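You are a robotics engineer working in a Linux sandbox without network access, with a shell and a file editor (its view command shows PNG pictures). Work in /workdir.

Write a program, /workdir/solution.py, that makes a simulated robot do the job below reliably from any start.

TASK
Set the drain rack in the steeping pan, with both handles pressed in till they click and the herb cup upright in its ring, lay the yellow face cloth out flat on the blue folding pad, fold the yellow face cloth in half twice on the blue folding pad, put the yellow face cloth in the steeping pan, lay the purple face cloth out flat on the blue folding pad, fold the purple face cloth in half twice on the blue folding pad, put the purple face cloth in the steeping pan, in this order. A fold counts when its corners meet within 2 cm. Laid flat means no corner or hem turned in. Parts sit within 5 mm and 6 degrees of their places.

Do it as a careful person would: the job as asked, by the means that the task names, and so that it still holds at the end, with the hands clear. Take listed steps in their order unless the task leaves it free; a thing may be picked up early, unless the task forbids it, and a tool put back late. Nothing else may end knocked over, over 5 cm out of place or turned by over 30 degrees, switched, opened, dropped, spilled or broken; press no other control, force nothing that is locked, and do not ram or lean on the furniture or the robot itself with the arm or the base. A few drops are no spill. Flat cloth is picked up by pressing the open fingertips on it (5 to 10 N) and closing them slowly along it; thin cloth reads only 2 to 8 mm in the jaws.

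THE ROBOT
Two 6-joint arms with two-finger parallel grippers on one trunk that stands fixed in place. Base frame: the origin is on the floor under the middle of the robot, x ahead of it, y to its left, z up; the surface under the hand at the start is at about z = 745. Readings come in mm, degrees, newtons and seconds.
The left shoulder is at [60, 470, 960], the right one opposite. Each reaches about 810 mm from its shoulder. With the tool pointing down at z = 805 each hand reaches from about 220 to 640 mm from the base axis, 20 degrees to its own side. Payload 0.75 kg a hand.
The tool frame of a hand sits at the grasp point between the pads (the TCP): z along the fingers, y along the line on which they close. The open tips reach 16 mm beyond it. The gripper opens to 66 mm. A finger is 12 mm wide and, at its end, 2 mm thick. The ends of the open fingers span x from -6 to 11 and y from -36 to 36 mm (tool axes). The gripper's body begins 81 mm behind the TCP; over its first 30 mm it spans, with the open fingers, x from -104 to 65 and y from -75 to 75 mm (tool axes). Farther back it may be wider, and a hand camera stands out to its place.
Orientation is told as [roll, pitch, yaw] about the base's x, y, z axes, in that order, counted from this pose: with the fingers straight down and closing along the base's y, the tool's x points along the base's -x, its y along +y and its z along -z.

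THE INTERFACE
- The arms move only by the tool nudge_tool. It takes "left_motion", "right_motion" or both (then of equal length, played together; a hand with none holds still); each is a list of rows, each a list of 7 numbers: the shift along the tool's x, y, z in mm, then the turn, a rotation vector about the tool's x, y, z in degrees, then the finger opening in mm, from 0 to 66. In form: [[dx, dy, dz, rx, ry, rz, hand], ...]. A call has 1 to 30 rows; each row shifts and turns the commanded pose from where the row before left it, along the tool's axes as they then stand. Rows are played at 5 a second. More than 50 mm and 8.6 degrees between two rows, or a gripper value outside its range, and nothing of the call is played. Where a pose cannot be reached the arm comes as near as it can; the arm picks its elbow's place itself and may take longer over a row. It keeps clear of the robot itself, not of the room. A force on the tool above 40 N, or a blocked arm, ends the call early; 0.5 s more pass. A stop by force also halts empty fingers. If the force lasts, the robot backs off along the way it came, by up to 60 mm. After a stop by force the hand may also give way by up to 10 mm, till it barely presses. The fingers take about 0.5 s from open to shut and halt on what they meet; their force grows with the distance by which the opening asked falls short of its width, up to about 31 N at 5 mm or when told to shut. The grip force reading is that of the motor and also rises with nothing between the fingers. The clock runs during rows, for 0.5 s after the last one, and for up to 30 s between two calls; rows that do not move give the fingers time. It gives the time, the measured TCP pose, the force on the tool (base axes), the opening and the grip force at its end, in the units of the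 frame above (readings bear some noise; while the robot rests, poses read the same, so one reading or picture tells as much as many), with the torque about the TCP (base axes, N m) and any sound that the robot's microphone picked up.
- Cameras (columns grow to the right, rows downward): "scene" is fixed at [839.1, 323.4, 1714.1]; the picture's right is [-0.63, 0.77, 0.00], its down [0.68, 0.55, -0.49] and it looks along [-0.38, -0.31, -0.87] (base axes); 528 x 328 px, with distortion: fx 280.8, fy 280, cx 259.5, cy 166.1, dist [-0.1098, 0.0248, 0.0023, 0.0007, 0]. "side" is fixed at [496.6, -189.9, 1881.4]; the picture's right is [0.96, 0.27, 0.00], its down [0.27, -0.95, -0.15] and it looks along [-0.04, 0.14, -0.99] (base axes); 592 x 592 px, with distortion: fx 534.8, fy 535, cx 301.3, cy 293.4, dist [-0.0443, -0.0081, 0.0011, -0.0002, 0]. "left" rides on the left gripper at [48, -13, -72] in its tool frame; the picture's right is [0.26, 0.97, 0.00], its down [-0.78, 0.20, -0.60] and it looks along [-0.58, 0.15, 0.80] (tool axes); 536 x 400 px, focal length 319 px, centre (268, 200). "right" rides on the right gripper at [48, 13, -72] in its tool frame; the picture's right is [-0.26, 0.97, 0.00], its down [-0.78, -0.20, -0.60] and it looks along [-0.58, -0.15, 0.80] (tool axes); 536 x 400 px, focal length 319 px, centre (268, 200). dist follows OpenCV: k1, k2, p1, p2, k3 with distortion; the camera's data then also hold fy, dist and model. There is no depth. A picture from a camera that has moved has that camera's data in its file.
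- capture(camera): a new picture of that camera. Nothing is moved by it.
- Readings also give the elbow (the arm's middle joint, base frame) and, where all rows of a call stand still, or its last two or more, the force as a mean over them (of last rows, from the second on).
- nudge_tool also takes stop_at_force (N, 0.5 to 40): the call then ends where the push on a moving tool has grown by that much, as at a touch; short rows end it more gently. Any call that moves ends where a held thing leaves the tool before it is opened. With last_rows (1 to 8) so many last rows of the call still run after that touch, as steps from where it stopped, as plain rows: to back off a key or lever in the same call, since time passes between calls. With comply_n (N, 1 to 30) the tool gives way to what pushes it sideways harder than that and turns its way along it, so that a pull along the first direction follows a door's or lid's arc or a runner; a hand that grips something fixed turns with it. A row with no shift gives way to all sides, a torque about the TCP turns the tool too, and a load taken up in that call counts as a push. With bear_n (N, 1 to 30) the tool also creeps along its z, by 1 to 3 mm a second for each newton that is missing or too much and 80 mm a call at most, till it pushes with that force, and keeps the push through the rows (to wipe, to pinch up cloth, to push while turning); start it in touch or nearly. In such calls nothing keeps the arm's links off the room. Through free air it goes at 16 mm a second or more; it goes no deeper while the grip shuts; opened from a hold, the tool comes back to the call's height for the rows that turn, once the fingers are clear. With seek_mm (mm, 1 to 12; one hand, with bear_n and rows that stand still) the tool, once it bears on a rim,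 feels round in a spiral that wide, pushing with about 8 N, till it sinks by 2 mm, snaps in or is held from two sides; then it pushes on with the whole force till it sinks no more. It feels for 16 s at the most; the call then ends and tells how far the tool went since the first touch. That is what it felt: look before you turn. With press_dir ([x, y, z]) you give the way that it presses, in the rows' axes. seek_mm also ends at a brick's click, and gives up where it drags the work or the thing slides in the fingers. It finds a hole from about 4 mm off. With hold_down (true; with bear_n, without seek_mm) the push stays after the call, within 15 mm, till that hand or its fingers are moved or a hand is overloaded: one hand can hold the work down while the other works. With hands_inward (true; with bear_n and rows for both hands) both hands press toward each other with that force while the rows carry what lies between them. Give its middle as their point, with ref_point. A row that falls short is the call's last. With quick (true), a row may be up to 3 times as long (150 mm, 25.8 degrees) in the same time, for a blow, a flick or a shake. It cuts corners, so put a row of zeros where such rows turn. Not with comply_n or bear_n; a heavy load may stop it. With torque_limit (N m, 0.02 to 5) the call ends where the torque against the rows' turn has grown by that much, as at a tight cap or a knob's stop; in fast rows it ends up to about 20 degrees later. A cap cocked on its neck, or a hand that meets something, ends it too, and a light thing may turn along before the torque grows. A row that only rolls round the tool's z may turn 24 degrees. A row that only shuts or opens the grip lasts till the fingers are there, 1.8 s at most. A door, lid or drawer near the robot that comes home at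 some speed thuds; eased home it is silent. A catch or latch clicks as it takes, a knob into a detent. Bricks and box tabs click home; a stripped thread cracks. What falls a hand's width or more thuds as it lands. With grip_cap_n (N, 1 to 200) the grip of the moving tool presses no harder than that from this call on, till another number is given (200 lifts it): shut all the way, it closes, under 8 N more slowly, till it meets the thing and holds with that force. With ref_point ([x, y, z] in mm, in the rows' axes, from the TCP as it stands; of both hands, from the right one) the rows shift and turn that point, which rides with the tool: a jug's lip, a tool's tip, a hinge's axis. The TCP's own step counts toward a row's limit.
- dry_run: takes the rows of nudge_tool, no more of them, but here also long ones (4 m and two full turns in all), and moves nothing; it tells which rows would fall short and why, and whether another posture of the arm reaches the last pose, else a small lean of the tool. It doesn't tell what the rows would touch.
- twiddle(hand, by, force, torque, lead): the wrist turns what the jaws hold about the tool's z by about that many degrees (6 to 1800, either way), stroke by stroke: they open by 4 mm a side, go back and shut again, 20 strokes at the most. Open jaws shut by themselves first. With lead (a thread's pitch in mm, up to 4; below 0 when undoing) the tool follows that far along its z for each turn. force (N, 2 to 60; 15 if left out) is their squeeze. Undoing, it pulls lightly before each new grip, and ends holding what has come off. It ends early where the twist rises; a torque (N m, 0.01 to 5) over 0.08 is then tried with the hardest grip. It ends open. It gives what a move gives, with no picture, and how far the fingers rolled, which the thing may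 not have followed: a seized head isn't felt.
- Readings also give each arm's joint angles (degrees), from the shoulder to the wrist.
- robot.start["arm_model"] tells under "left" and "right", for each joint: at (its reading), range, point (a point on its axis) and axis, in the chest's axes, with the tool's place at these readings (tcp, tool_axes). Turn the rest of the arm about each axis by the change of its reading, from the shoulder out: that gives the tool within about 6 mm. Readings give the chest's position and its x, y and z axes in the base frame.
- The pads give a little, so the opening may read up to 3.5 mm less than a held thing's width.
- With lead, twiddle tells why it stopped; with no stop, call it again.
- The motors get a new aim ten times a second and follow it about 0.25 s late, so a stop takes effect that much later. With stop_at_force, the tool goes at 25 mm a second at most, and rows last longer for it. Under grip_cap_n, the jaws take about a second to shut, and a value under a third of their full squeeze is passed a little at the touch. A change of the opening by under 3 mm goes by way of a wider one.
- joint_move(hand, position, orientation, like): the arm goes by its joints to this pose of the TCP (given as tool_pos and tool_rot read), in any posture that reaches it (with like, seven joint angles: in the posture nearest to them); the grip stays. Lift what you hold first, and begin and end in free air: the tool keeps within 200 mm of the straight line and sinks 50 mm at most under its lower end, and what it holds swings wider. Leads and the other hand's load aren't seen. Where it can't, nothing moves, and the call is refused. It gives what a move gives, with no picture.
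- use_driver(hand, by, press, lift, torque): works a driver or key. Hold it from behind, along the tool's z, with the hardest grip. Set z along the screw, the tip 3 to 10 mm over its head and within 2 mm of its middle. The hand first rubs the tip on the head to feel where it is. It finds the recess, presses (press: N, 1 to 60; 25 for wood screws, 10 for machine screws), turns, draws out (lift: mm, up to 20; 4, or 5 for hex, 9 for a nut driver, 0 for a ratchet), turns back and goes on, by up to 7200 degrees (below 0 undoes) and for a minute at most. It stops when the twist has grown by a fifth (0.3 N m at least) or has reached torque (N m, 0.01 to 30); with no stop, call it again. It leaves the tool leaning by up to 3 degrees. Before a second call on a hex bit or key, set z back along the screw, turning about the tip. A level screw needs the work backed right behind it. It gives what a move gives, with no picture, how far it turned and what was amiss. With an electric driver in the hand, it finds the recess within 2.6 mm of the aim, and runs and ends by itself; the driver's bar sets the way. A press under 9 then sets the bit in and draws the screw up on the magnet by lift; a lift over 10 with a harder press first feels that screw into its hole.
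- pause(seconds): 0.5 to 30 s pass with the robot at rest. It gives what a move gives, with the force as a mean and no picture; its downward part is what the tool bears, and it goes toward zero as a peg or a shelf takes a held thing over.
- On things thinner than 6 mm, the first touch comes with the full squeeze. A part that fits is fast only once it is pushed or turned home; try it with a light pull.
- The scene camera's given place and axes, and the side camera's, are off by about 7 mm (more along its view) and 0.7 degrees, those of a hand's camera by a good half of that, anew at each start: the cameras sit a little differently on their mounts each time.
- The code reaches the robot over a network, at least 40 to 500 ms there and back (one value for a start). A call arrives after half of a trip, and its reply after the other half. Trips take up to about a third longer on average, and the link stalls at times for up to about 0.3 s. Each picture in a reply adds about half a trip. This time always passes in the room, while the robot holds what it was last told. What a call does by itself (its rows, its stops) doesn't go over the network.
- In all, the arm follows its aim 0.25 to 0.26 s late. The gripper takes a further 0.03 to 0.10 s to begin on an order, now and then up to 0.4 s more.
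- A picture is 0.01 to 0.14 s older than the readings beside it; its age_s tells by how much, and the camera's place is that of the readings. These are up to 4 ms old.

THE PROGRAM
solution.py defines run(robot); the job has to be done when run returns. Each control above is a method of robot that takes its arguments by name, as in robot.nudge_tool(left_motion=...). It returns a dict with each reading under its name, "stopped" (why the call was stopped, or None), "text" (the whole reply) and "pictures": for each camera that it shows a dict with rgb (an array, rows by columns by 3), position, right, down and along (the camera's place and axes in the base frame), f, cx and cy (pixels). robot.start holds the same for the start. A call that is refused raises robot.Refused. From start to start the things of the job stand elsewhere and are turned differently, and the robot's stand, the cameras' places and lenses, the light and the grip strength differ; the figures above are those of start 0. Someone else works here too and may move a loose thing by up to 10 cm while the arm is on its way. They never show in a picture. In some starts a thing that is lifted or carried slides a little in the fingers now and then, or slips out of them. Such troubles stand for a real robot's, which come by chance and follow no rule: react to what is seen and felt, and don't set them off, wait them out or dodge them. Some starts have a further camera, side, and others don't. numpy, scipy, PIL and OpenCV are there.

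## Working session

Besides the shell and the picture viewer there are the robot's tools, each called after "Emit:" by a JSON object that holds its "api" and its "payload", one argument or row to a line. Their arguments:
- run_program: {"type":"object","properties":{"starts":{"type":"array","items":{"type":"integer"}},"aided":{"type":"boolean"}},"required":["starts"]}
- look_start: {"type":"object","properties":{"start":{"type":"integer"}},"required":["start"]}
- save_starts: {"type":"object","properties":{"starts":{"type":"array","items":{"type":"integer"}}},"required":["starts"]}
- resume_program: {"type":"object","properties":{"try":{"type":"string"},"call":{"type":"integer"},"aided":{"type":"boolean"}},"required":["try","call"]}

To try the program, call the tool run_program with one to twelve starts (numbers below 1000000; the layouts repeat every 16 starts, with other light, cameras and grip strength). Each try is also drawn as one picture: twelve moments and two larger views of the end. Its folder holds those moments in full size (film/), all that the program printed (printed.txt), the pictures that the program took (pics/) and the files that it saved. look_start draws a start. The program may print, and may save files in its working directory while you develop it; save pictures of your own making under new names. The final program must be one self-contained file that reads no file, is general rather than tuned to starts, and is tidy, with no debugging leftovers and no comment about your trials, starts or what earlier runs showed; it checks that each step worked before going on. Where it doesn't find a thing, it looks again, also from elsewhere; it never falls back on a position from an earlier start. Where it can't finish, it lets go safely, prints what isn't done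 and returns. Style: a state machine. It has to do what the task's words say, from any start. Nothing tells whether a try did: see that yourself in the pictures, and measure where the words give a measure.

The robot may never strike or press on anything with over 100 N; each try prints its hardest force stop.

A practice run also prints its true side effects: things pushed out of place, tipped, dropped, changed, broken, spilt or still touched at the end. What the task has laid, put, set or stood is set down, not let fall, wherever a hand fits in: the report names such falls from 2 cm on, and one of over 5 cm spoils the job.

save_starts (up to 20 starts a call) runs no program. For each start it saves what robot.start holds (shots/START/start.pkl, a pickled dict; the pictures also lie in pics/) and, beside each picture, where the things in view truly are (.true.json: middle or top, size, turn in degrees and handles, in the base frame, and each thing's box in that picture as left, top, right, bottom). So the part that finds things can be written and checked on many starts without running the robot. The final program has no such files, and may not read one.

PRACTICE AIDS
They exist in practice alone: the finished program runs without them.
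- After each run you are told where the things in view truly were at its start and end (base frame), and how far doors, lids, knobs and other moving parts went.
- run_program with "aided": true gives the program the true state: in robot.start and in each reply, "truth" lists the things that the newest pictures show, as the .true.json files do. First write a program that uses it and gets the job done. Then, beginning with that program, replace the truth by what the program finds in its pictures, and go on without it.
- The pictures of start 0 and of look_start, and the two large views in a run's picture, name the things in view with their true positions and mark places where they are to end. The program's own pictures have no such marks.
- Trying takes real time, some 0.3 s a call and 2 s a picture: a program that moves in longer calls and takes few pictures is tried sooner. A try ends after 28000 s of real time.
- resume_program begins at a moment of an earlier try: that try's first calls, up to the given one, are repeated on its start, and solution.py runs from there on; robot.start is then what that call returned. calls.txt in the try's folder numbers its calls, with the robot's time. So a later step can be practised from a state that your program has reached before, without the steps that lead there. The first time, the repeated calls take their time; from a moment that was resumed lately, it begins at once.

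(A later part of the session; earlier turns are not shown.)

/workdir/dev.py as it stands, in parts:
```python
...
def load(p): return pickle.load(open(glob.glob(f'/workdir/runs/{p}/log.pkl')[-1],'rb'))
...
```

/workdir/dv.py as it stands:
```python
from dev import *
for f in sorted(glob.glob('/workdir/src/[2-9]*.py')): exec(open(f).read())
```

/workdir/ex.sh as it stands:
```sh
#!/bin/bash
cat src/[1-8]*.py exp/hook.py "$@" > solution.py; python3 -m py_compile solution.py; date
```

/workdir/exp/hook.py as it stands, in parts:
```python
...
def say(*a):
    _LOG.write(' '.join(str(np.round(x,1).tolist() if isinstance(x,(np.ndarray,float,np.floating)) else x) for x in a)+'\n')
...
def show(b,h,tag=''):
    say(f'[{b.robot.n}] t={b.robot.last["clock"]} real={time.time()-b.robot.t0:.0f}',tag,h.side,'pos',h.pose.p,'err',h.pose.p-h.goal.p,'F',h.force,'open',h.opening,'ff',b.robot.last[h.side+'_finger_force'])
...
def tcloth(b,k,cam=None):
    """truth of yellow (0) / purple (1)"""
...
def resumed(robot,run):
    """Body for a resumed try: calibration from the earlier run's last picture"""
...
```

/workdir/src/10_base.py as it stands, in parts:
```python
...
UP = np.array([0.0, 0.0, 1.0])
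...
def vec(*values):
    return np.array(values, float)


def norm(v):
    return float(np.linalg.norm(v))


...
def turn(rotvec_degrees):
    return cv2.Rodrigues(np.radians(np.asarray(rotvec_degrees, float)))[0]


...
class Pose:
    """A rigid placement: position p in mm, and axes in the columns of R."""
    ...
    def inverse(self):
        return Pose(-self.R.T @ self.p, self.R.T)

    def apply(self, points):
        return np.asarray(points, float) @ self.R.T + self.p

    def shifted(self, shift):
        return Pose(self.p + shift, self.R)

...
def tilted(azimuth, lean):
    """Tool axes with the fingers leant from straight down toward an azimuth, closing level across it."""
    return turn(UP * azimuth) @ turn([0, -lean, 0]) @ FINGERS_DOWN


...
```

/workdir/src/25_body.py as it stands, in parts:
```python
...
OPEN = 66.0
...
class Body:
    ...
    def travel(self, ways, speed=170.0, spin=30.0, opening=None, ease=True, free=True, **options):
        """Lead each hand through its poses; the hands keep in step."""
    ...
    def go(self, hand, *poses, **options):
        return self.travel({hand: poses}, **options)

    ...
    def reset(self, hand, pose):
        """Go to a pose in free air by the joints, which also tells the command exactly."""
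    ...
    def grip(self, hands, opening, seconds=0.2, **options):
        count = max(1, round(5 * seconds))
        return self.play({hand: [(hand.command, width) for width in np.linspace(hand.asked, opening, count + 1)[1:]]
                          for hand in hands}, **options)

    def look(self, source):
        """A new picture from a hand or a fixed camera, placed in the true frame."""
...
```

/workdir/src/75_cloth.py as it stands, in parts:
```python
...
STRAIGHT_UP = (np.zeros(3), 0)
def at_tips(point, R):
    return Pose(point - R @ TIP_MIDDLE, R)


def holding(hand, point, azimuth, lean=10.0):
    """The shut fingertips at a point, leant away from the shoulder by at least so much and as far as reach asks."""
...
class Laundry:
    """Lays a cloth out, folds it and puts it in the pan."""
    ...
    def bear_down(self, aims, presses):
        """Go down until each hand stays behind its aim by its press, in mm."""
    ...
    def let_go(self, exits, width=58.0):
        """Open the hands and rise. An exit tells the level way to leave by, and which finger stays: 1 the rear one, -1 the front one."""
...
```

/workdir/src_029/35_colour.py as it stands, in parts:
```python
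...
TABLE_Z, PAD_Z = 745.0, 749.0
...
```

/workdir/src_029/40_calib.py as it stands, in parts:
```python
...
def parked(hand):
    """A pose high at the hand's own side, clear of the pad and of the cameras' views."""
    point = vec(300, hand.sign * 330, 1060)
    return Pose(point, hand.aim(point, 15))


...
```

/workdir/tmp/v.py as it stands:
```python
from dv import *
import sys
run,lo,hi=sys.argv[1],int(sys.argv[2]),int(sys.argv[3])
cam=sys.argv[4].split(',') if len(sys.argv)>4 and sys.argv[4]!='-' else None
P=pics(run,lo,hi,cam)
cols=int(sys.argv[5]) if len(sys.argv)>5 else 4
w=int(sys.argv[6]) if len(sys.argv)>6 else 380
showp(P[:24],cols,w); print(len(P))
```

```bash
cd /workdir; cut -c1-240 runs/031_start105/dev.log; timeout 60 ./py tmp/v.py 031_start105 0 16 - 4 400
```

```text
   r [377.8, -101.6, 1123.6] err [-2.2, -1.7, 4.6] F [-2.0, -0.0, -3.0] 65.8
   l [300.4, 331.0, 1045.0] err [-0.4, 1.6, 1.8] F [1.0, 2.0, -1.0] 65.8
  C  [[380, -127, 1148], [368, -146, 926], [392, -42, 771], [364, -119, 874]] sides [223, 188, 131, 274] open 0.11 top 1148.0
   r [406.6, -96.4, 769.4] err [-3.3, 3.5, 2.4] F [-1.0, -1.0, -2.0] 24.6
  C  [[411, -108, 758], [400, 30, 763], [399, 7, 752], [375, 88, 762]] sides [138, 25, 85, 199] open 0.22 top 799.0
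   l [411.5, -18.8, 766.7] err [1.6, -3.7, 3.7] F [-3.0, 6.0, 2.0] 65.8
  C  [[410, -110, 758], [401, 30, 762], [399, 7, 752], [375, 88, 762]] sides [140, 25, 85, 201] open 0.23 top 799.0
   l [411.0, -18.4, 764.3] err [3.2, -6.5, 17.1] F [-4.0, 8.0, 26.0] 65.5
  C  [[411, -110, 759], [400, 30, 762], [399, 7, 752], [375, 88, 762]] sides [140, 25, 85, 201] open 0.22 top 798.0
   # 10 nudge_tool 385.2 stopped in row 8 (right hand): the force on the tool passed its limit at 40 N (the readings are from after the stop); the commanded pose is now the measured one []
   r [363.4, -127.2, 818.2] err [0.0, 0.0, 0.0] F [-6.0, -6.0, 3.0] 24.3
  C  [[353, -126, 810], [403, 26, 755], [398, 7, 752], [378, 89, 766]] sides [169, 19, 85, 220] open 0.23 top 829.0
LEFT jaw 58.7
   r [384.1, -100.3, 1107.0] err [4.3, 0.0, -11.9] F [5.0, 6.0, 4.0] 24.3
   l [291.5, 323.9, 1048.1] err [-10.0, -4.3, 4.8] F [-3.0, 0.0, -6.0] 58.7
  C  [[375, -121, 1109], [357, -122, 892], [384, -18, 752], [356, -89, 854]] sides [217, 176, 127, 257] open 0.11 top 1117.0
   r [415.0, -100.3, 766.7] err [4.9, -0.3, -0.4] F [-3.0, -4.0, -0.0] 24.3
  C  [[413, -107, 752], [477, 127, 787], [354, -31, 760], [488, 140, 760]] sides [245, 202, 217, 258] open 0.36 top 787.0
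   l [396.1, -46.9, 797.1] err [-14.3, -30.7, 33.6] F [-2.0, 4.0, 2.0] 65.6
  C  [[411, -107, 753], [477, 127, 787], [354, -31, 760], [488, 140, 760]] sides [245, 202, 217, 258] open 0.36 top 787.0
   l [392.0, -51.7, 787.1] err [-16.0, -38.6, 39.4] F [-2.0, -2.0, 9.0] 65.6
  C  [[411, -107, 753], [477, 127, 787], [353, -31, 760], [488, 140, 760]] sides [245, 202, 217, 258] open 0.36 top 787.0
   r [345.3, -171.3, 874.8] err [0.3, 0.7, -3.2] F [-4.0, -2.0, -6.0] 24.3
  C  [[348, -191, 866], [483, -34, 770], [351, -32, 759], [498, -2, 752]] sides [228, 132, 150, 266] open 0.39 top 887.0
LEFT jaw 57.5
   # 31 nudge_tool 430.6 None ["right hand out of reach, approached as far as the arm can: row 1 (row 1: the arm can't take that pose from this posture; short by 22.0 mm and 5.0 degrees)"]
[33] t=439.2 real=163 after short left pos [289.4, 325.9, 1065.3] err [-10.6, -4.1, 5.3] F [-6.6, 2.6, -3.6] open 66.0 ff 0.1
False
[33] t=439.2 real=163 after short right pos [298.6, -270.0, 1117.2] err [-1.4, -0.0, -2.8] F [4.0, 5.0, 7.4] open 65.9 ff 0.0
True
[34] t=440.4 real=165 reset left pos [296.9, 330.2, 1056.8] err [-3.1, 0.2, -3.2] F [-7.7, 3.8, -7.5] open 66.0 ff 0.2
[30.6, -25.2, 0.0, 116.5, -0.9, 75.4, 0.3]
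[35] t=442.0 real=167 reset right pos [301.6, -328.7, 1053.6] err [1.6, 1.3, -6.4] F [9.6, 7.1, 5.6] open 65.9 ff 0.1
[31.0, -23.9, 0.0, 116.1, -1.2, 74.4, -4.2]
8
```

View /workdir/tmp/a.png

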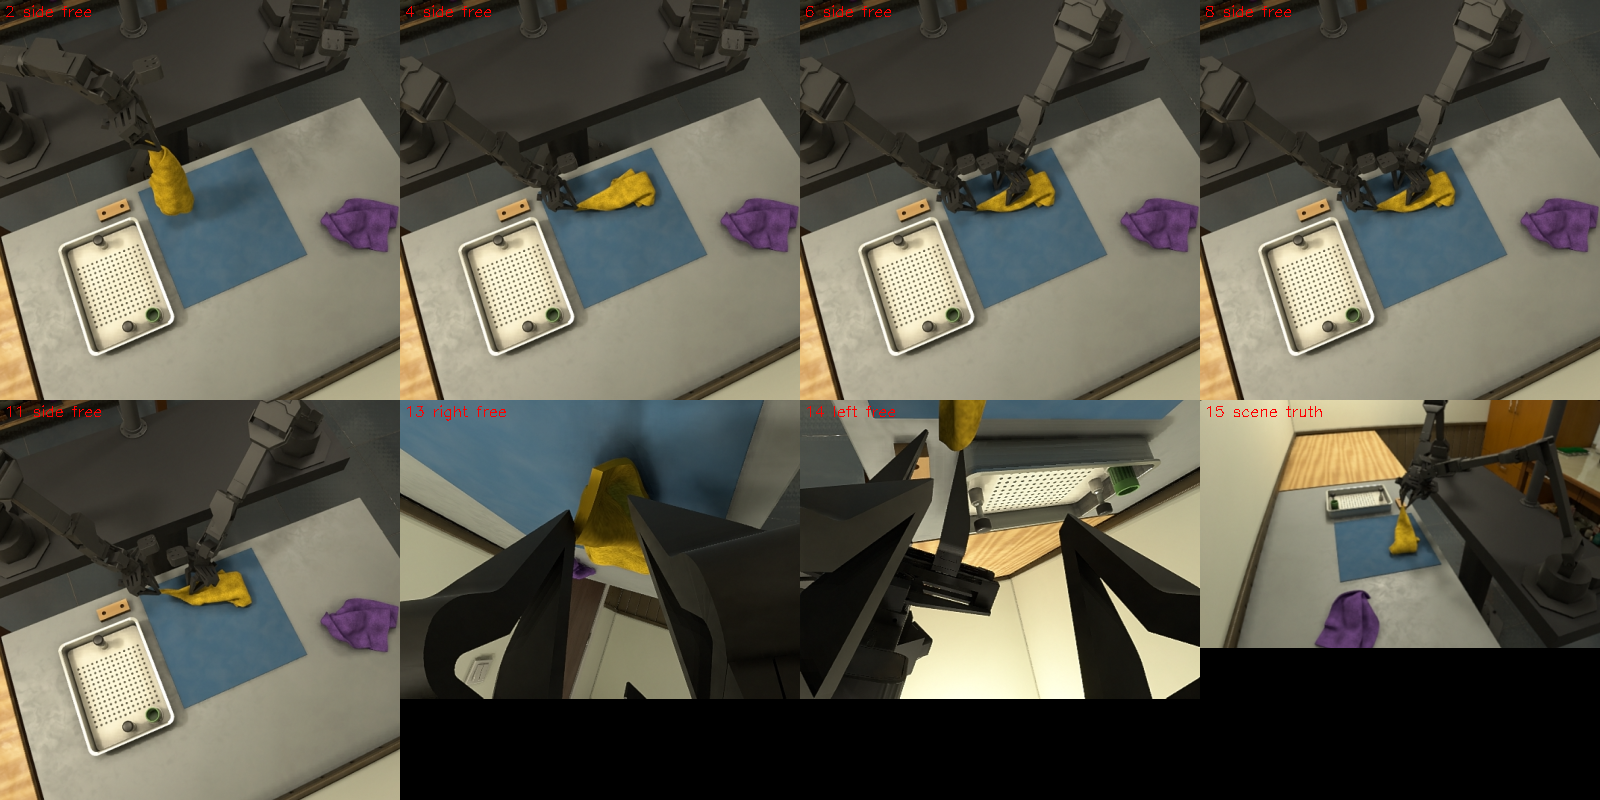

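```bash
cd /workdir && for f in runs/02[1-9]_start*/dev.log; do n=$(grep -c "^> pull_free" $f); [ $n -gt 0 ] && echo $f $n; done; cat > exp/r1.py <<'E'
def run(robot):
    b=resumed(robot,'029'); b.tag='free'
    W=Laundry(b,Pose(vec(495,5,PAD_Z),np.eye(3)),'yellow',Pose(vec(548,-330,759),np.eye(3)),np.array([[0,0,0,1.]]))
    R,L=b.right,b.left
    def st(tag):
        b.look('scene'); c=np.array(tcloth(b,0)['own_corners']); tip=R.pose.apply(vec(3.5,-R.opening/2,16))
        say(tag,'R',tip,'F',R.force.round(),'L',L.tips,L.force.round(),L.opening,'corner in tool',R.pose.inverse().apply(c[0]),int(norm(c[0]-tip))); return norm(c[0]-tip)>45
    for h in b.hands: b.reset(h,h.pose.shifted(UP*5))
    def pose(p,az,roll,lean=5): return at_tips(vec(*p),turn(vec(roll,0,0))@tilted(az,lean))
    b.travel({R:[pose((380,-100,PAD_Z+370),0,35)],L:[parked(L)]})
    b.go(R,pose((410,110,PAD_Z+270),0,35),pose((410,-80,PAD_Z+40),0,35),speed=130); st('trailed')
    taking=holding(L,vec(410,10,PAD_Z+4),-90,35)
    b.go(L,taking.shifted(vec(0,40,80)),taking.shifted(UP*10),speed=120,opening=OPEN,free=False)
    W.bear_down({L:taking},{L:4}); b.grip([L],0,2.4); b.go(L,taking.shifted(UP*30),speed=50,free=False); st('taken')
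    b.look('side'); b.look(R)
    for name,az,roll,lean in(('y',0,35,5),('y0',0,5,5),('x+',80,0,5),('back',0,-25,5),('x+y',40,20,5),('-y',150,10,5)):
        p0=pose((410,-70,PAD_Z+45),az,roll,lean)
        b.go(R,p0,speed=80,free=False)
        for d in (15,30,45,60,75,90):
            s=b.go(R,p0.shifted(vec(0,-d,0)),speed=40,free=False,ease=False)
            if st(f'{name} {d}'): say('FREE'); b.look(R); b.look('side'); return
            if s: break
        b.look(R)
E
./ex.sh exp/r1.py
```

```text
runs/025_start63/dev.log 1
runs/025_start64/dev.log 17
runs/025_start65/dev.log 9
runs/025_start68/dev.log 1
runs/029_start105/dev.log 28
runs/029_start96/dev.log 1
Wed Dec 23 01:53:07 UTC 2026
```

Emit:
{"api": "resume_program", "payload": {
  "try": "029_start105",
  "call": 168,
  "aided": true
}}

```text
start 105: the program ran to its end; ended at 533 s after 130 calls; force stops 1, the hardest at 40 N; side effects: yellow cloth is still touched; picture: runs/032_start105/film.png
truly, at the start (base frame, mm): drain rack middle [571.0, 18.0, 765.0], turned 62.0 degrees; herb cup middle [338.0, -388.0, 774.0], turned 169.0 degrees; lifting handle middle [314.0, -289.0, 778.0], turned 95.0 degrees; lifting handle middle [348.0, -80.0, 782.0], turned -83.0 degrees; face cloth middle [391.0, 384.0, 770.0], its own corners [[364.0, 448.0, 748.0], [351.0, 344.0, 748.0], [475.0, 318.0, 749.0], [362.0, 477.0, 775.0]], 25% lying open; blue folding pad top [495.0, 5.0, 749.0], turned 90.0 degrees; pan top [545.0, -330.0, 749.0], turned -90.0 degrees; face cloth middle [653.0, 368.0, 765.0], its own corners [[678.0, 359.0, 748.0], [592.0, 303.0, 763.0], [766.0, 412.0, 748.0], [663.0, 517.0, 748.0]], 37% lying open; steeping pan middle [545.0, -330.0, 770.0], turned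 -90.0 degrees
truly, at the end (base frame, mm): drain rack middle [550.0, -329.0, 765.0], turned 90.0 degrees; herb cup middle [666.0, -264.0, 787.0], turned 171.0 degrees; lifting handle middle [670.0, -330.0, 797.0], turned 33.0 degrees; lifting handle middle [430.0, -329.0, 797.0], turned -88.0 degrees; face cloth middle [398.0, -22.0, 771.0], its own corners [[403.0, -155.0, 787.0], [466.0, 2.0, 771.0], [343.0, -21.0, 752.0], [374.0, -68.0, 777.0]], 23% lying open; blue folding pad top [495.0, 5.0, 749.0], turned 90.0 degrees; pan top [548.0, -330.0, 749.0], turned 90.0 degrees; face cloth middle [653.0, 368.0, 765.0], its own corners [[678.0, 359.0, 748.0], [592.0, 303.0, 763.0], [766.0, 412.0, 748.0], [663.0, 517.0, 748.0]], 37% lying open; steeping pan middle [548.0, -330.0, 770.0], turned -90.0 degrees
```

```bash
cd /workdir; cut -c1-200 runs/032_start105/dev.log | awk 'NR<9 || / 90 | 45 |#/'; cat > tmp/w2.py <<'E'
import pickle,glob,cv2,numpy as np,sys
ims=[]
for f in sorted(glob.glob('runs/%s/P/*.pkl'%sys.argv[1])):
    p=pickle.load(open(f,'rb'))
    if p['cam']=='scene': continue
    im=cv2.imdecode(p['rgb'],1)[...,::-1]
    im=cv2.resize(im[100:400,60:460],(400,300)) if p['cam']=='side' else cv2.resize(im[70:250,60:300],(400,300),interpolation=cv2.INTER_CUBIC)
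    ims.append(cv2.putText(np.clip(im*1.5,0,255).astype(np.uint8),f[-8:-4],(5,20),0,.6,(0,0,255)))
while len(ims)%4: ims.append(ims[0]*0)
cv2.imwrite('tmp/a.png',np.vstack([np.hstack(ims[k:k+4]) for k in range(0,len(ims),4)]))
E
./py tmp/w2.py 032_start105
```

```text
trailed R [404.8, -108.6, 762.8] F [-5.0, -3.0, -0.0] L [299.7, 330.4, 1040.7] [1.0, -1.0, -1.0] 65.8 corner in tool [32.4, -30.2, 3.5] 31
   # 7 nudge_tool 375.3 stopped in row 4 (left hand): the force on the tool passed its limit at 40 N (the readings are from after the stop); the commanded pose is now the measured one []
taken R [406.2, -107.8, 764.3] F [-3.0, -0.0, 0.0] L [410.8, 10.7, 780.7] [-4.0, 6.0, -1.0] 14.7 corner in tool [33.2, -31.6, 7.9] 30
y 15 R [405.4, -114.8, 765.5] F [12.0, 10.0, -9.0] L [411.2, 10.0, 781.9] [0.0, 1.0, -1.0] 14.7 corner in tool [31.6, -31.2, 11.0] 28
y 30 R [405.8, -129.5, 765.5] F [11.0, 10.0, -9.0] L [411.2, 9.8, 782.1] [0.0, 1.0, -2.0] 14.7 corner in tool [31.7, -28.1, 5.8] 30
y 45 R [403.0, -141.9, 768.1] F [10.0, 12.0, -8.0] L [409.7, 8.0, 782.5] [1.0, -4.0, -1.0] 14.2 corner in tool [28.4, -22.2, -1.3] 32
y 60 R [401.2, -151.7, 772.0] F [10.0, 15.0, -8.0] L [407.4, 5.2, 783.5] [-1.0, -0.0, -2.0] 12.8 corner in tool [28.5, -21.2, -2.2] 32
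y 75 R [399.9, -160.6, 774.8] F [9.0, 20.0, -7.0] L [403.7, 1.1, 784.7] [-2.0, -8.0, -3.0] 12.6 corner in tool [28.2, -21.4, -2.9] 32
y 90 R [399.2, -171.9, 776.9] F [10.0, 23.0, -7.0] L [402.7, -2.3, 786.6] [0.0, -10.0, -3.0] 11.8 corner in tool [25.2, -17.9, -2.9] 32
y0 45 R [403.9, -149.4, 781.3] F [12.0, 16.0, -6.0] L [411.3, 6.9, 785.3] [2.0, -3.0, -2.0] 11.7 corner in tool [30.4, -24.2, 0.2] 32
y0 90 R [399.9, -175.7, 789.5] F [11.0, 28.0, -6.0] L [402.7, -3.2, 788.3] [-1.0, -12.0, -2.0] 11.8 corner in tool [30.9, -25.6, -0.4] 32
x+ 45 R [435.9, -123.4, 782.3] F [14.0, 15.0, -6.0] L [411.2, 6.6, 786.1] [1.0, -2.0, 0.0] 11.7 corner in tool [22.3, -11.7, 6.5] 29
x+ 90 R [435.9, -164.5, 784.3] F [12.0, 15.0, -6.0] L [411.3, 7.5, 785.4] [2.0, -3.0, -0.0] 11.7 corner in tool [12.6, -15.3, 26.0] 22
   # 55 nudge_tool 443.5 None ['right hand out of reach, approached as far as the arm can: row 9 (row 9: the arm would meet the other arm; short by 5.0 mm and 5.0 degrees)']
   # 56 nudge_tool 444.8 None ['right hand out of reach, approached as far as the arm can: row 1 (row 1: the arm would meet the other arm; short by 12.0 mm and 9.0 degrees)']
   # 57 nudge_tool 446.0 None ['right hand out of reach, approached as far as the arm can: row 1 (row 1: the arm would meet the other arm; short by 18.0 mm and 9.0 degrees)']
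   # 58 nudge_tool 447.2 None ['right hand out of reach, approached as far as the arm can: row 1 (row 1: the arm would meet the other arm; short by 23.0 mm and 9.0 degrees)']
   # 59 nudge_tool 448.4 None ['right hand out of reach, approached as far as the arm can: row 1 (row 1: the arm would meet the other arm; short by 30.0 mm and 9.0 degrees)']
   # 60 nudge_tool 449.6 None ['right hand out of reach, approached as far as the arm can: row 1 (row 1: the arm would meet the other arm; short by 35.0 mm and 8.0 degrees)']
   # 61 nudge_tool 450.8 None ['right hand out of reach, approached as far as the arm can: row 1 (row 1: the arm would meet the other arm; short by 33.0 mm and 9.0 degrees)']
   # 62 nudge_tool 452.1 None ['right hand out of reach, approached as far as the arm can: row 1 (row 1: the arm would meet the other arm; short by 33.0 mm and 9.0 degrees)']
   # 63 nudge_tool 453.2 None ['right hand out of reach, approached as far as the arm can: row 1 (row 1: the arm would meet the other arm; short by 35.0 mm and 8.0 degrees)']
   # 64 nudge_tool 454.4 None ['right hand out of reach, approached as far as the arm can: row 1 (row 1: the arm would meet the other arm; short by 5.0 mm and 6.0 degrees)']
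   # 65 nudge_tool 455.6 None ['right hand out of reach, approached as far as the arm can: row 1 (row 1: the arm would meet the other arm; short by 8.0 mm and 9.0 degrees)']
   # 66 nudge_tool 456.8 None ['right hand out of reach, approached as far as the arm can: row 1 (row 1: the arm would meet the other arm; short by 12.0 mm and 8.0 degrees)']
   # 67 nudge_tool 458.0 None ['right hand out of reach, approached as far as the arm can: row 1 (row 1: the arm would meet the other arm; short by 15.0 mm and 8.0 degrees)']
   # 68 nudge_tool 459.2 None ['right hand out of reach, approached as far as the arm can: row 1 (row 1: the arm would meet the other arm; short by 19.0 mm and 9.0 degrees)']
   # 69 nudge_tool 460.4 None ['right hand out of reach, approached as far as the arm can: row 1 (row 1: the arm would meet the other arm; short by 23.0 mm and 9.0 degrees)']
   # 70 nudge_tool 461.6 None ['right hand out of reach, approached as far as the arm can: row 1 (row 1: the arm would meet the other arm; short by 27.0 mm and 8.0 degrees)']
   # 72 nudge_tool 463.5 None ['right hand out of reach, approached as far as the arm can: row 1 (row 1: the arm would meet the other arm; short by 3.0 mm and 6.0 degrees)']
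   # 73 nudge_tool 464.7 None ['right hand out of reach, approached as far as the arm can: row 1 (row 1: the arm would meet the other arm; short by 5.0 mm and 9.0 degrees)']
   # 74 nudge_tool 465.9 None ['right hand out of reach, approached as far as the arm can: row 1 (row 1: the arm would meet the other arm; short by 7.0 mm and 9.0 degrees)']
   # 75 nudge_tool 467.0 None ['right hand out of reach, approached as far as the arm can: row 1 (row 1: the arm would meet the other arm; short by 9.0 mm and 8.0 degrees)']
   # 76 nudge_tool 468.3 None ['right hand out of reach, approached as far as the arm can: row 1 (row 1: the arm would meet the other arm; short by 10.0 mm and 8.0 degrees)']
   # 77 nudge_tool 469.5 None ['right hand out of reach, approached as far as the arm can: row 1 (row 1: the arm would meet the other arm; short by 13.0 mm and 9.0 degrees)']
   # 78 nudge_tool 470.6 None ['right hand out of reach, approached as far as the arm can: row 1 (row 1: the arm would meet the other arm; short by 13.0 mm and 8.0 degrees)']
   # 80 nudge_tool 472.6 None ['right hand out of reach, approached as far as the arm can: row 1 (row 1: the arm would meet the other arm; short by 1.0 mm and 6.0 degrees)']
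   # 81 nudge_tool 473.7 None ['right hand out of reach, approached as far as the arm can: row 1 (row 1: the arm would meet the other arm; short by 2.0 mm and 9.0 degrees)']
   # 82 nudge_tool 474.9 None ['right hand out of reach, approached as far as the arm can: row 1 (row 1: the arm would meet the other arm; short by 4.0 mm and 9.0 degrees)']
   # 83 nudge_tool 476.1 None ['right hand out of reach, approached as far as the arm can: row 1 (row 1: the arm would meet the other arm; short by 5.0 mm and 9.0 degrees)']
   # 84 nudge_tool 477.4 None ['right hand out of reach, approached as far as the arm can: row 1 (row 1: the arm would meet the other arm; short by 7.0 mm and 8.0 degrees)']
   # 85 nudge_tool 478.6 None ['right hand out of reach, approached as far as the arm can: row 1 (row 1: the arm would meet the other arm; short by 8.0 mm and 8.0 degrees)']
   # 86 nudge_tool 479.8 None ['right hand out of reach, approached as far as the arm can: row 1 (row 1: the arm would meet the other arm; short by 9.0 mm and 9.0 degrees)']
back 45 R [427.3, -133.8, 790.6] F [-2.0, -2.0, 1.0] L [411.4, 8.3, 785.4] [0.0, 0.0, -0.0] 11.7 corner in tool [26.5, -22.4, 19.9] 25
   # 88 nudge_tool 481.7 None ['right hand out of reach, approached as far as the arm can: row 1 (row 1: the arm would meet the other arm; short by 2.0 mm and 6.0 degrees)']
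   # 89 nudge_tool 482.9 None ['right hand out of reach, approached as far as the arm can: row 1 (row 1: the arm would meet the other arm; short by 4.0 mm and 8.0 degrees)']
   # 90 nudge_tool 484.1 None ['right hand out of reach, approached as far as the arm can: row 1 (row 1: the arm would meet the other arm; short by 8.0 mm and 8.0 degrees)']
   # 91 nudge_tool 485.3 None ['right hand out of reach, approached as far as the arm can: row 1 (row 1: the arm would meet the other arm; short by 7.0 mm and 6.0 degrees)']
   # 92 nudge_tool 486.6 None ['right hand out of reach, approached as far as the arm can: row 2 (row 2: the arm would meet the other arm; short by 2.0 mm and 7.0 degrees)']
   # 93 nudge_tool 487.8 None ['right hand out of reach, approached as far as the arm can: row 1 (row 1: the arm would meet the other arm; short by 7.0 mm and 8.0 degrees)']
   # 95 nudge_tool 489.6 None ['right hand out of reach, approached as far as the arm can: row 1 (row 1: the arm would meet the other arm; short by 3.0 mm and 6.0 degrees)']
   # 96 nudge_tool 490.9 None ['right hand out of reach, approached as far as the arm can: row 1 (row 1: the arm would meet the other arm; short by 8.0 mm and 8.0 degrees)']
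   # 97 nudge_tool 492.5 None ['right hand out of reach, approached as far as the arm can: row 3 (row 3: the arm would meet the other arm; short by 4.0 mm and 8.0 degrees)']
back 90 R [403.5, -174.7, 806.4] F [-14.0, 2.0, 0.0] L [405.4, -2.6, 790.1] [2.0, -13.0, -2.0] 11.8 corner in tool [29.9, -25.6, 16.5] 27
x+y 45 R [433.2, -148.6, 778.4] F [11.0, 12.0, -6.0] L [411.2, 6.6, 787.2] [1.0, -2.0, 1.0] 11.7 corner in tool [29.8, -22.2, 13.4] 28
x+y 90 R [423.1, -175.8, 785.4] F [9.0, 23.0, -8.0] L [405.7, -0.4, 789.3] [-0.0, -10.0, -1.0] 11.8 corner in tool [27.9, -17.3, 13.6] 28
-y 45 R [427.7, -97.3, 789.1] F [14.0, 12.0, -6.0] L [410.2, 8.1, 785.6] [-2.0, -0.0, 1.0] 11.7 corner in tool [11.5, -5.9, 1.3] 31
-y 90 R [427.9, -142.0, 790.8] F [14.0, 11.0, -7.0] L [410.5, 8.0, 785.7] [-2.0, 1.0, 1.0] 11.7 corner in tool [-10.8, -8.7, 19.2] 28
```

View /workdir/tmp/a.png

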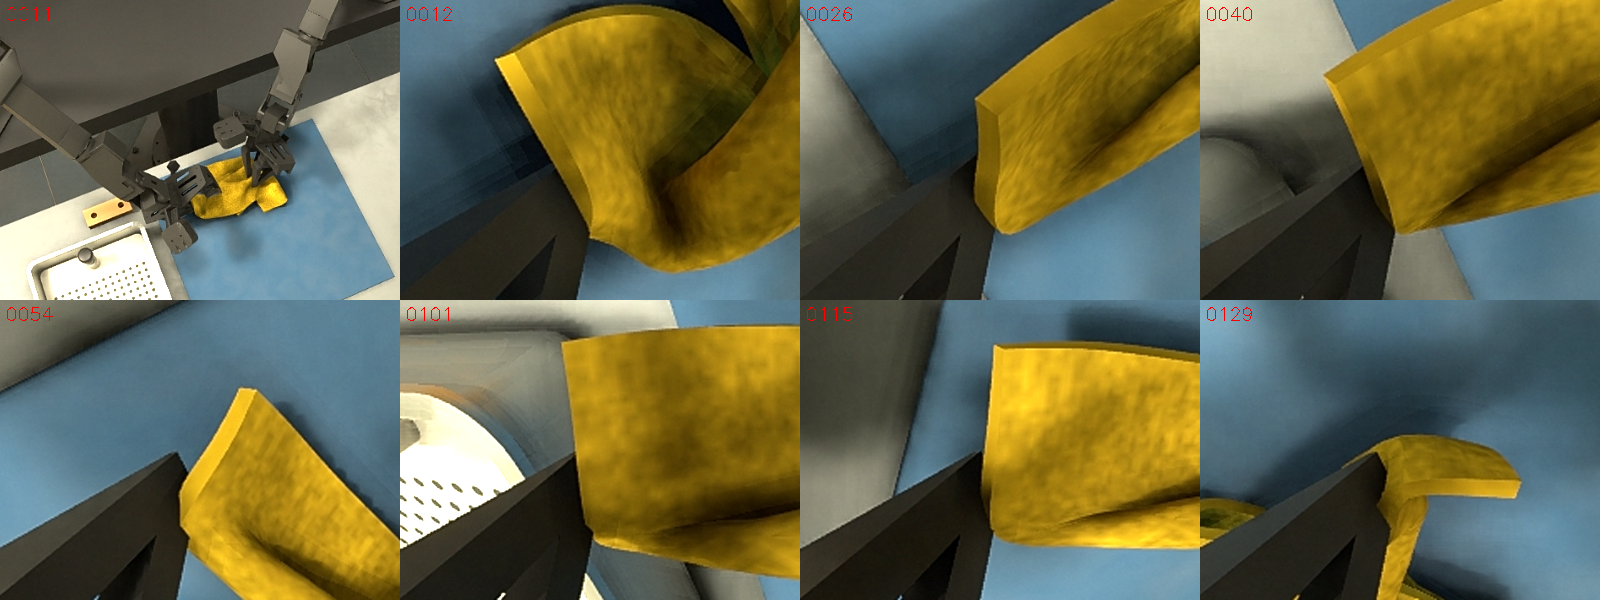

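```bash
cd /workdir && cat > exp/r1.py <<'E'
def run(robot):
    b=resumed(robot,'029'); b.tag='free'
    W=Laundry(b,Pose(vec(495,5,PAD_Z),np.eye(3)),'yellow',Pose(vec(548,-330,759),np.eye(3)),np.array([[0,0,0,1.]]))
    R,L=b.right,b.left
    def st(tag):
        b.look('scene'); c=np.array(tcloth(b,0)['own_corners']); tip=R.pose.apply(vec(3.5,-R.opening/2,16))
        say(tag,'R',tip,'F',R.force.round(),R.opening,'corner in tool',R.pose.inverse().apply(c[0]),int(norm(c[0]-tip))); return norm(c[0]-tip)>50
    for h in b.hands: b.reset(h,h.pose.shifted(UP*5))
    b.travel({R:[holding(R,vec(400,-60,PAD_Z+330),90,35)],L:[parked(L)]})
    b.go(R,holding(R,vec(410,-80,PAD_Z+90),90,25),speed=130); st('low')
    free=False
    for name,cap,secs in(('shut',200,1.0),('cap',12,2.0),('shut2',200,0.2)):
        b.grip([R],0,secs,grip_cap_n=cap); b.grip([R],0,1.0); st(name); b.grip([R],OPEN,0.8); b.go(R,R.pose.shifted(UP*60)); 
        if st(name+' open'): free=True; say('FREE'); break
        b.go(R,R.pose.shifted(-UP*60))
    if not free:
        p=holding(R,vec(410,-80,PAD_Z+4),90,15); b.go(R,p.shifted(UP*10),speed=80,opening=44,free=False); W.bear_down({R:p},{R:6}); b.grip([R],0,2.0); st('pinched'); b.go(R,R.pose.shifted(UP*40),free=False); st('up'); b.look(R)
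        W.let_go({R:STRAIGHT_UP}); st('after pinch'); b.look(R)
    p=holding(L,vec(420,160,PAD_Z),-60,15); b.go(L,p.shifted(UP*80),p.shifted(UP*8),opening=30); W.bear_down({L:p},{L:9}); show(b,L,'pressed')
    s=b.go(R,R.pose.shifted(vec(0,-30,30)),stop_at_force=0.5); say(s); b.grip([R],R.asked,0.6); show(b,L,'after stop')
E
./ex.sh exp/r1.py
```

```text
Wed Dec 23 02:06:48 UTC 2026
```

Emit:
{"api": "resume_program", "payload": {
  "try": "029_start105",
  "call": 168,
  "aided": true
}}

```text
start 105: the program ran to its end; ended at 428 s after 41 calls; force stops 1, the hardest at 47 N; side effects: yellow cloth is still touched; picture: runs/033_start105/film.png
truly, at the start (base frame, mm): drain rack middle [571.0, 18.0, 765.0], turned 62.0 degrees; herb cup middle [338.0, -388.0, 774.0], turned 169.0 degrees; lifting handle middle [314.0, -289.0, 778.0], turned 95.0 degrees; lifting handle middle [348.0, -80.0, 782.0], turned -83.0 degrees; face cloth middle [391.0, 384.0, 770.0], its own corners [[364.0, 448.0, 748.0], [351.0, 344.0, 748.0], [475.0, 318.0, 749.0], [362.0, 477.0, 775.0]], 25% lying open; blue folding pad top [495.0, 5.0, 749.0], turned 90.0 degrees; pan top [545.0, -330.0, 749.0], turned -90.0 degrees; face cloth middle [653.0, 368.0, 765.0], its own corners [[678.0, 359.0, 748.0], [592.0, 303.0, 763.0], [766.0, 412.0, 748.0], [663.0, 517.0, 748.0]], 37% lying open; steeping pan middle [545.0, -330.0, 770.0], turned -90.0 degrees
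truly, at the end (base frame, mm): drain rack middle [550.0, -329.0, 765.0], turned 90.0 degrees; herb cup middle [666.0, -264.0, 787.0], turned 171.0 degrees; lifting handle middle [670.0, -330.0, 797.0], turned 33.0 degrees; lifting handle middle [430.0, -329.0, 797.0], turned -88.0 degrees; face cloth middle [414.0, -51.0, 789.0], its own corners [[431.0, -104.0, 913.0], [436.0, -144.0, 755.0], [343.0, 22.0, 762.0], [403.0, -106.0, 752.0]], 21% lying open; blue folding pad top [495.0, 5.0, 749.0], turned 90.0 degrees; pan top [548.0, -330.0, 749.0], turned 90.0 degrees; face cloth middle [653.0, 368.0, 765.0], its own corners [[678.0, 359.0, 748.0], [592.0, 303.0, 763.0], [766.0, 412.0, 748.0], [663.0, 517.0, 748.0]], 37% lying open; steeping pan middle [548.0, -330.0, 770.0], turned -90.0 degrees
```

```bash
cd /workdir; cut -c1-200 runs/033_start105/dev.log
```

```text
low R [440.4, -85.8, 844.5] F [-7.0, -9.0, -1.0] 65.8 corner in tool [25.8, -29.7, -3.9] 30
shut R [411.0, -84.4, 836.8] F [-3.0, -4.0, 0.0] 2.4 corner in tool [26.1, 0.1, -4.3] 30
shut open R [440.4, -86.7, 897.3] F [7.0, 8.0, -1.0] 65.4 corner in tool [26.4, -29.6, -2.9] 29
cap R [411.1, -83.7, 831.9] F [-6.0, -7.0, -0.0] 2.9 corner in tool [25.1, 0.1, -3.6] 29
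cap open R [444.2, -82.9, 900.8] F [5.0, 6.0, 0.0] 65.9 corner in tool [24.8, -30.3, -4.0] 29
shut2 R [414.1, -82.2, 831.2] F [-1.0, -1.0, -0.0] 2.8 corner in tool [25.9, 0.6, -2.6] 29
shut2 open R [446.4, -84.6, 897.3] F [-0.0, -2.0, -3.0] 65.5 corner in tool [25.2, -29.7, -3.6] 29
pinched R [415.0, -76.6, 765.3] F [-3.0, -3.0, 20.0] 5.8 corner in tool [22.8, 1.5, -4.9] 28
up R [414.0, -76.6, 802.5] F [6.0, 8.0, -3.0] 5.6 corner in tool [25.1, -1.1, -3.6] 29
after pinch R [438.2, -76.9, 907.6] F [-0.0, 0.0, -8.0] 58.4 corner in tool [27.9, -23.2, 5.4] 27
   # 38 nudge_tool 424.5 stopped in row 2 (left hand): the force on the tool passed its limit at 47 N (the readings are from after the stop); the commanded pose is now the measured one []
[38] t=424.5 real=218 pressed left pos [414.3, 162.2, 769.0] err [0.0, 0.0, 0.0] F [-7.7, 5.9, 0.4] open 30.0 ff 0.0
   # 39 nudge_tool 426.0 stopped in row 1 (right hand): the force on the tool changed by as much as was asked; the commanded pose now lies on the row's line, as far along as the tool got []
stopped in row 1 (right hand): the force on the tool changed by as much as was asked; the commanded pose now lies on the row's line, as far along as the tool got
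[40] t=427.5 real=225 after stop left pos [414.4, 162.0, 769.2] err [0.2, -0.2, 0.2] F [-3.5, 3.6, 0.1] open 30.0 ff 0.1
```

```bash
cd /workdir && for s in 025_start63 025_start64 025_start65 025_start68 029_start96; do echo == $s; grep -m1 -B9 "^> pull_free" runs/$s/dev.log | grep -v "^  C" | cut -c1-190; done; for r in 023 024 025 026 027 028 029; do echo $r $(cat runs/${r}_*/dev.log | grep -c "held thing left") $(cat runs/${r}_*/dev.log | grep -c "^  P "); done
```

```text
== 025_start63
  SW 0.4 [312.6, -44.9, 769.0]
  GAP2 36.8
> stow [657] t=1179.3 real=2801
   # 661 nudge_tool 1189.1 stopped in row 9 (right hand): the held thing left the tool; the commanded pose is now the measured one []
  P r scoop skew 0 roll 0 spot [385.0, -56.4] az -3 span 66 lean 12 off [3.5, -1.8, -3.2] F [2.0, 3.0, 7.0] shut [3.9, -1.5, -3.1] jaw 7.8
  E r [561.6, -367.5, 804.7] err [-0.2, 6.5, 1.7] F [-13.0, 0.0, 2.0] way 0 tilt 13 7.7
> pull_free [673] t=1214.7 real=2909
== 025_start64
> fit_cup [102] t=204.7 real=227
   T drain  [549, -329, 765] y-90 t0 | herb c [433, -395, 787] y100 t0 | liftin [429, -329, 797] y161 t0 | liftin [669, -329, 797] y46 t0 | steepi [547, -329, 770] y-90 t0
ASSEMBLED 128
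pad [492.5, 2.0, 749.0]
== cloth yellow {'f1_high': 19, 'f1_rise': 55, 'f1_aside': -12, 'f2_roll': 32, 'f2_high': 26, 'f2_share': 0.3, 'f2_rise': 45, 'st_share': 0.25, 'st_roll': 27, 'st_carry': -20, 'st_lay': 24}
I [135] open area 25 flat False unseen 0 [[335, 346], [474, 248], [440, 446], [387, 458]] [6, 7, 0, 1]
> hang [135] t=258.4 real=291
  P l corner [474, 248] 87 neat 7 hem 1 rel -49 tab 26 spot [461.9, 264.9] az -13 span 44 lean 12 off [-3.2, 3.3, -3.9] F [3.0, -2.0, 20.0] shut [-0.9, 4.3, -2.7] jaw 6.7
> pull_free [150] t=306.8 real=430
== 025_start65
FLAT after 3
> fold_once [176] t=299.9 real=497
   # 183 nudge_tool 311.5 stopped in row 7 (left hand): the held thing left the tool; the commanded pose is now the measured one []
  P l scoop skew 20 roll 12.0 spot [555.0, 96.8] az -68 span 44 lean 36 off [2.5, 5.8, -1.6] F [20.0, -11.0, -2.0] shut [1.1, 5.3, -0.8] jaw 2.8
  P r scoop skew 15 roll 12.0 spot [557.7, -138.8] az 76 span 44 lean 36 off [3.0, -4.8, 3.7] F [23.0, 9.0, -9.0] shut [3.7, -5.7, 5.3] jaw 2.6
  E l [325.6, 87.6, 766.0] err [2.6, -0.5, 0.9] F [-4.0, 4.0, -4.0] way 0 tilt 20 2.8
  E r [337.5, -157.8, 777.5] err [6.0, 2.4, 12.4] F [-3.0, -0.0, -2.0] way 0 tilt 21 2.6
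> pull_free [197] t=333.6 real=578
== 025_start68
FLAT after 3
> fold_once [222] t=423.7 real=662
  P l scoop skew 20 roll 12.0 spot [580.5, 194.2] az -72 span 44 lean 36 off [3.0, 0.8, 3.9] F [8.0, -0.0, 12.0] shut [2.8, 2.4, 0.9] jaw 1.5
  P r scoop skew 35 roll 12.0 spot [566.4, -50.2] az 52 span 44 lean 36 off [2.2, -0.4, 5.1] F [12.0, 6.0, 10.0] shut [1.6, -2.0, 1.3] jaw 1.8
   # 232 nudge_tool 448.1 stopped in row 7 (right hand): the held thing left the tool; the commanded pose is now the measured one []
SETBACK fold_once the cloth slipped out of the fingers
> recover [232] t=448.1 real=711
== cloth yellow {'f1_high': 22, 'f1_rise': 55, 'f1_aside': -8, 'f2_roll': 26, 'f2_high': 26, 'f2_share': 0.45, 'f2_rise': 60, 'st_share': 0.4, 'st_roll': 21, 'st_carry': 24, 'st_lay': 24}
> pull_free [237] t=457.0 real=731
== 029_start96
  K r {'k_press': 3, 'k_inset': array([32., 32.])} want [-1.0, -10.6] z 28.7 [0.0, 0.0, 0.0] [4.0, 4.0, 4.0] [5.0, -30.0, 26.0] [13.0, 15.0, -5.0] [-7.0, -17.0, 20.0] [4.0, 3.0, 5.0] [-3.0, 
I [350] EVEN_HEM area 51 flat False unseen 0 [[325, -132], [473, -113], [451, 151], [309, 109]] [8, 8, 8, 0]
   # 354 nudge_tool 595.3 None ["left hand out of reach, approached as far as the arm can: row 9 (row 9: the arm would meet the robot's body; short by 17.0 mm and 5.0 degrees)"]
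  N hem err [[-29, -12], [-4, 0], [-5, 1], [-29, -23]] true [[-23, -14], [-40, 241], [-17, 264]] wide 278 256
> stroke [356] t=595.3 real=1077
  K l {'k_press': 3, 'k_inset': array([32., 32.])} want [-0.6, -13.2] z 5.9 [0.0, 0.0, 0.0] [6.0, -12.0, 4.0] [1.0, -4.0, -1.0] [-11.0, 22.0, 16.0] [1.0, -15.0, -0.0] [-8.0, 22.0, 14.0]
  K r {'k_press': 3, 'k_inset': array([32., 32.])} want [-1.5, -10.5] z 41.3 [0.0, 0.0, 0.0] [12.0, 12.0, -2.0] [28.0, -30.0, 45.0] [16.0, 15.0, -3.0] [1.0, -9.0, 42.0] [16.0, 16.0, -2.0] [-
   # 364 nudge_tool 612.2 None ['right hand out of reach, approached as far as the arm can: row 1 (row 1: joint 5 at its end (1 is at the shoulder); short by 10.0 mm and 1.0 degrees)']
> pull_free [368] t=614.1 real=1131
023 140 475
024 176 710
025 144 651
026 0 0
027 65 277
028 57 342
029 105 565
```

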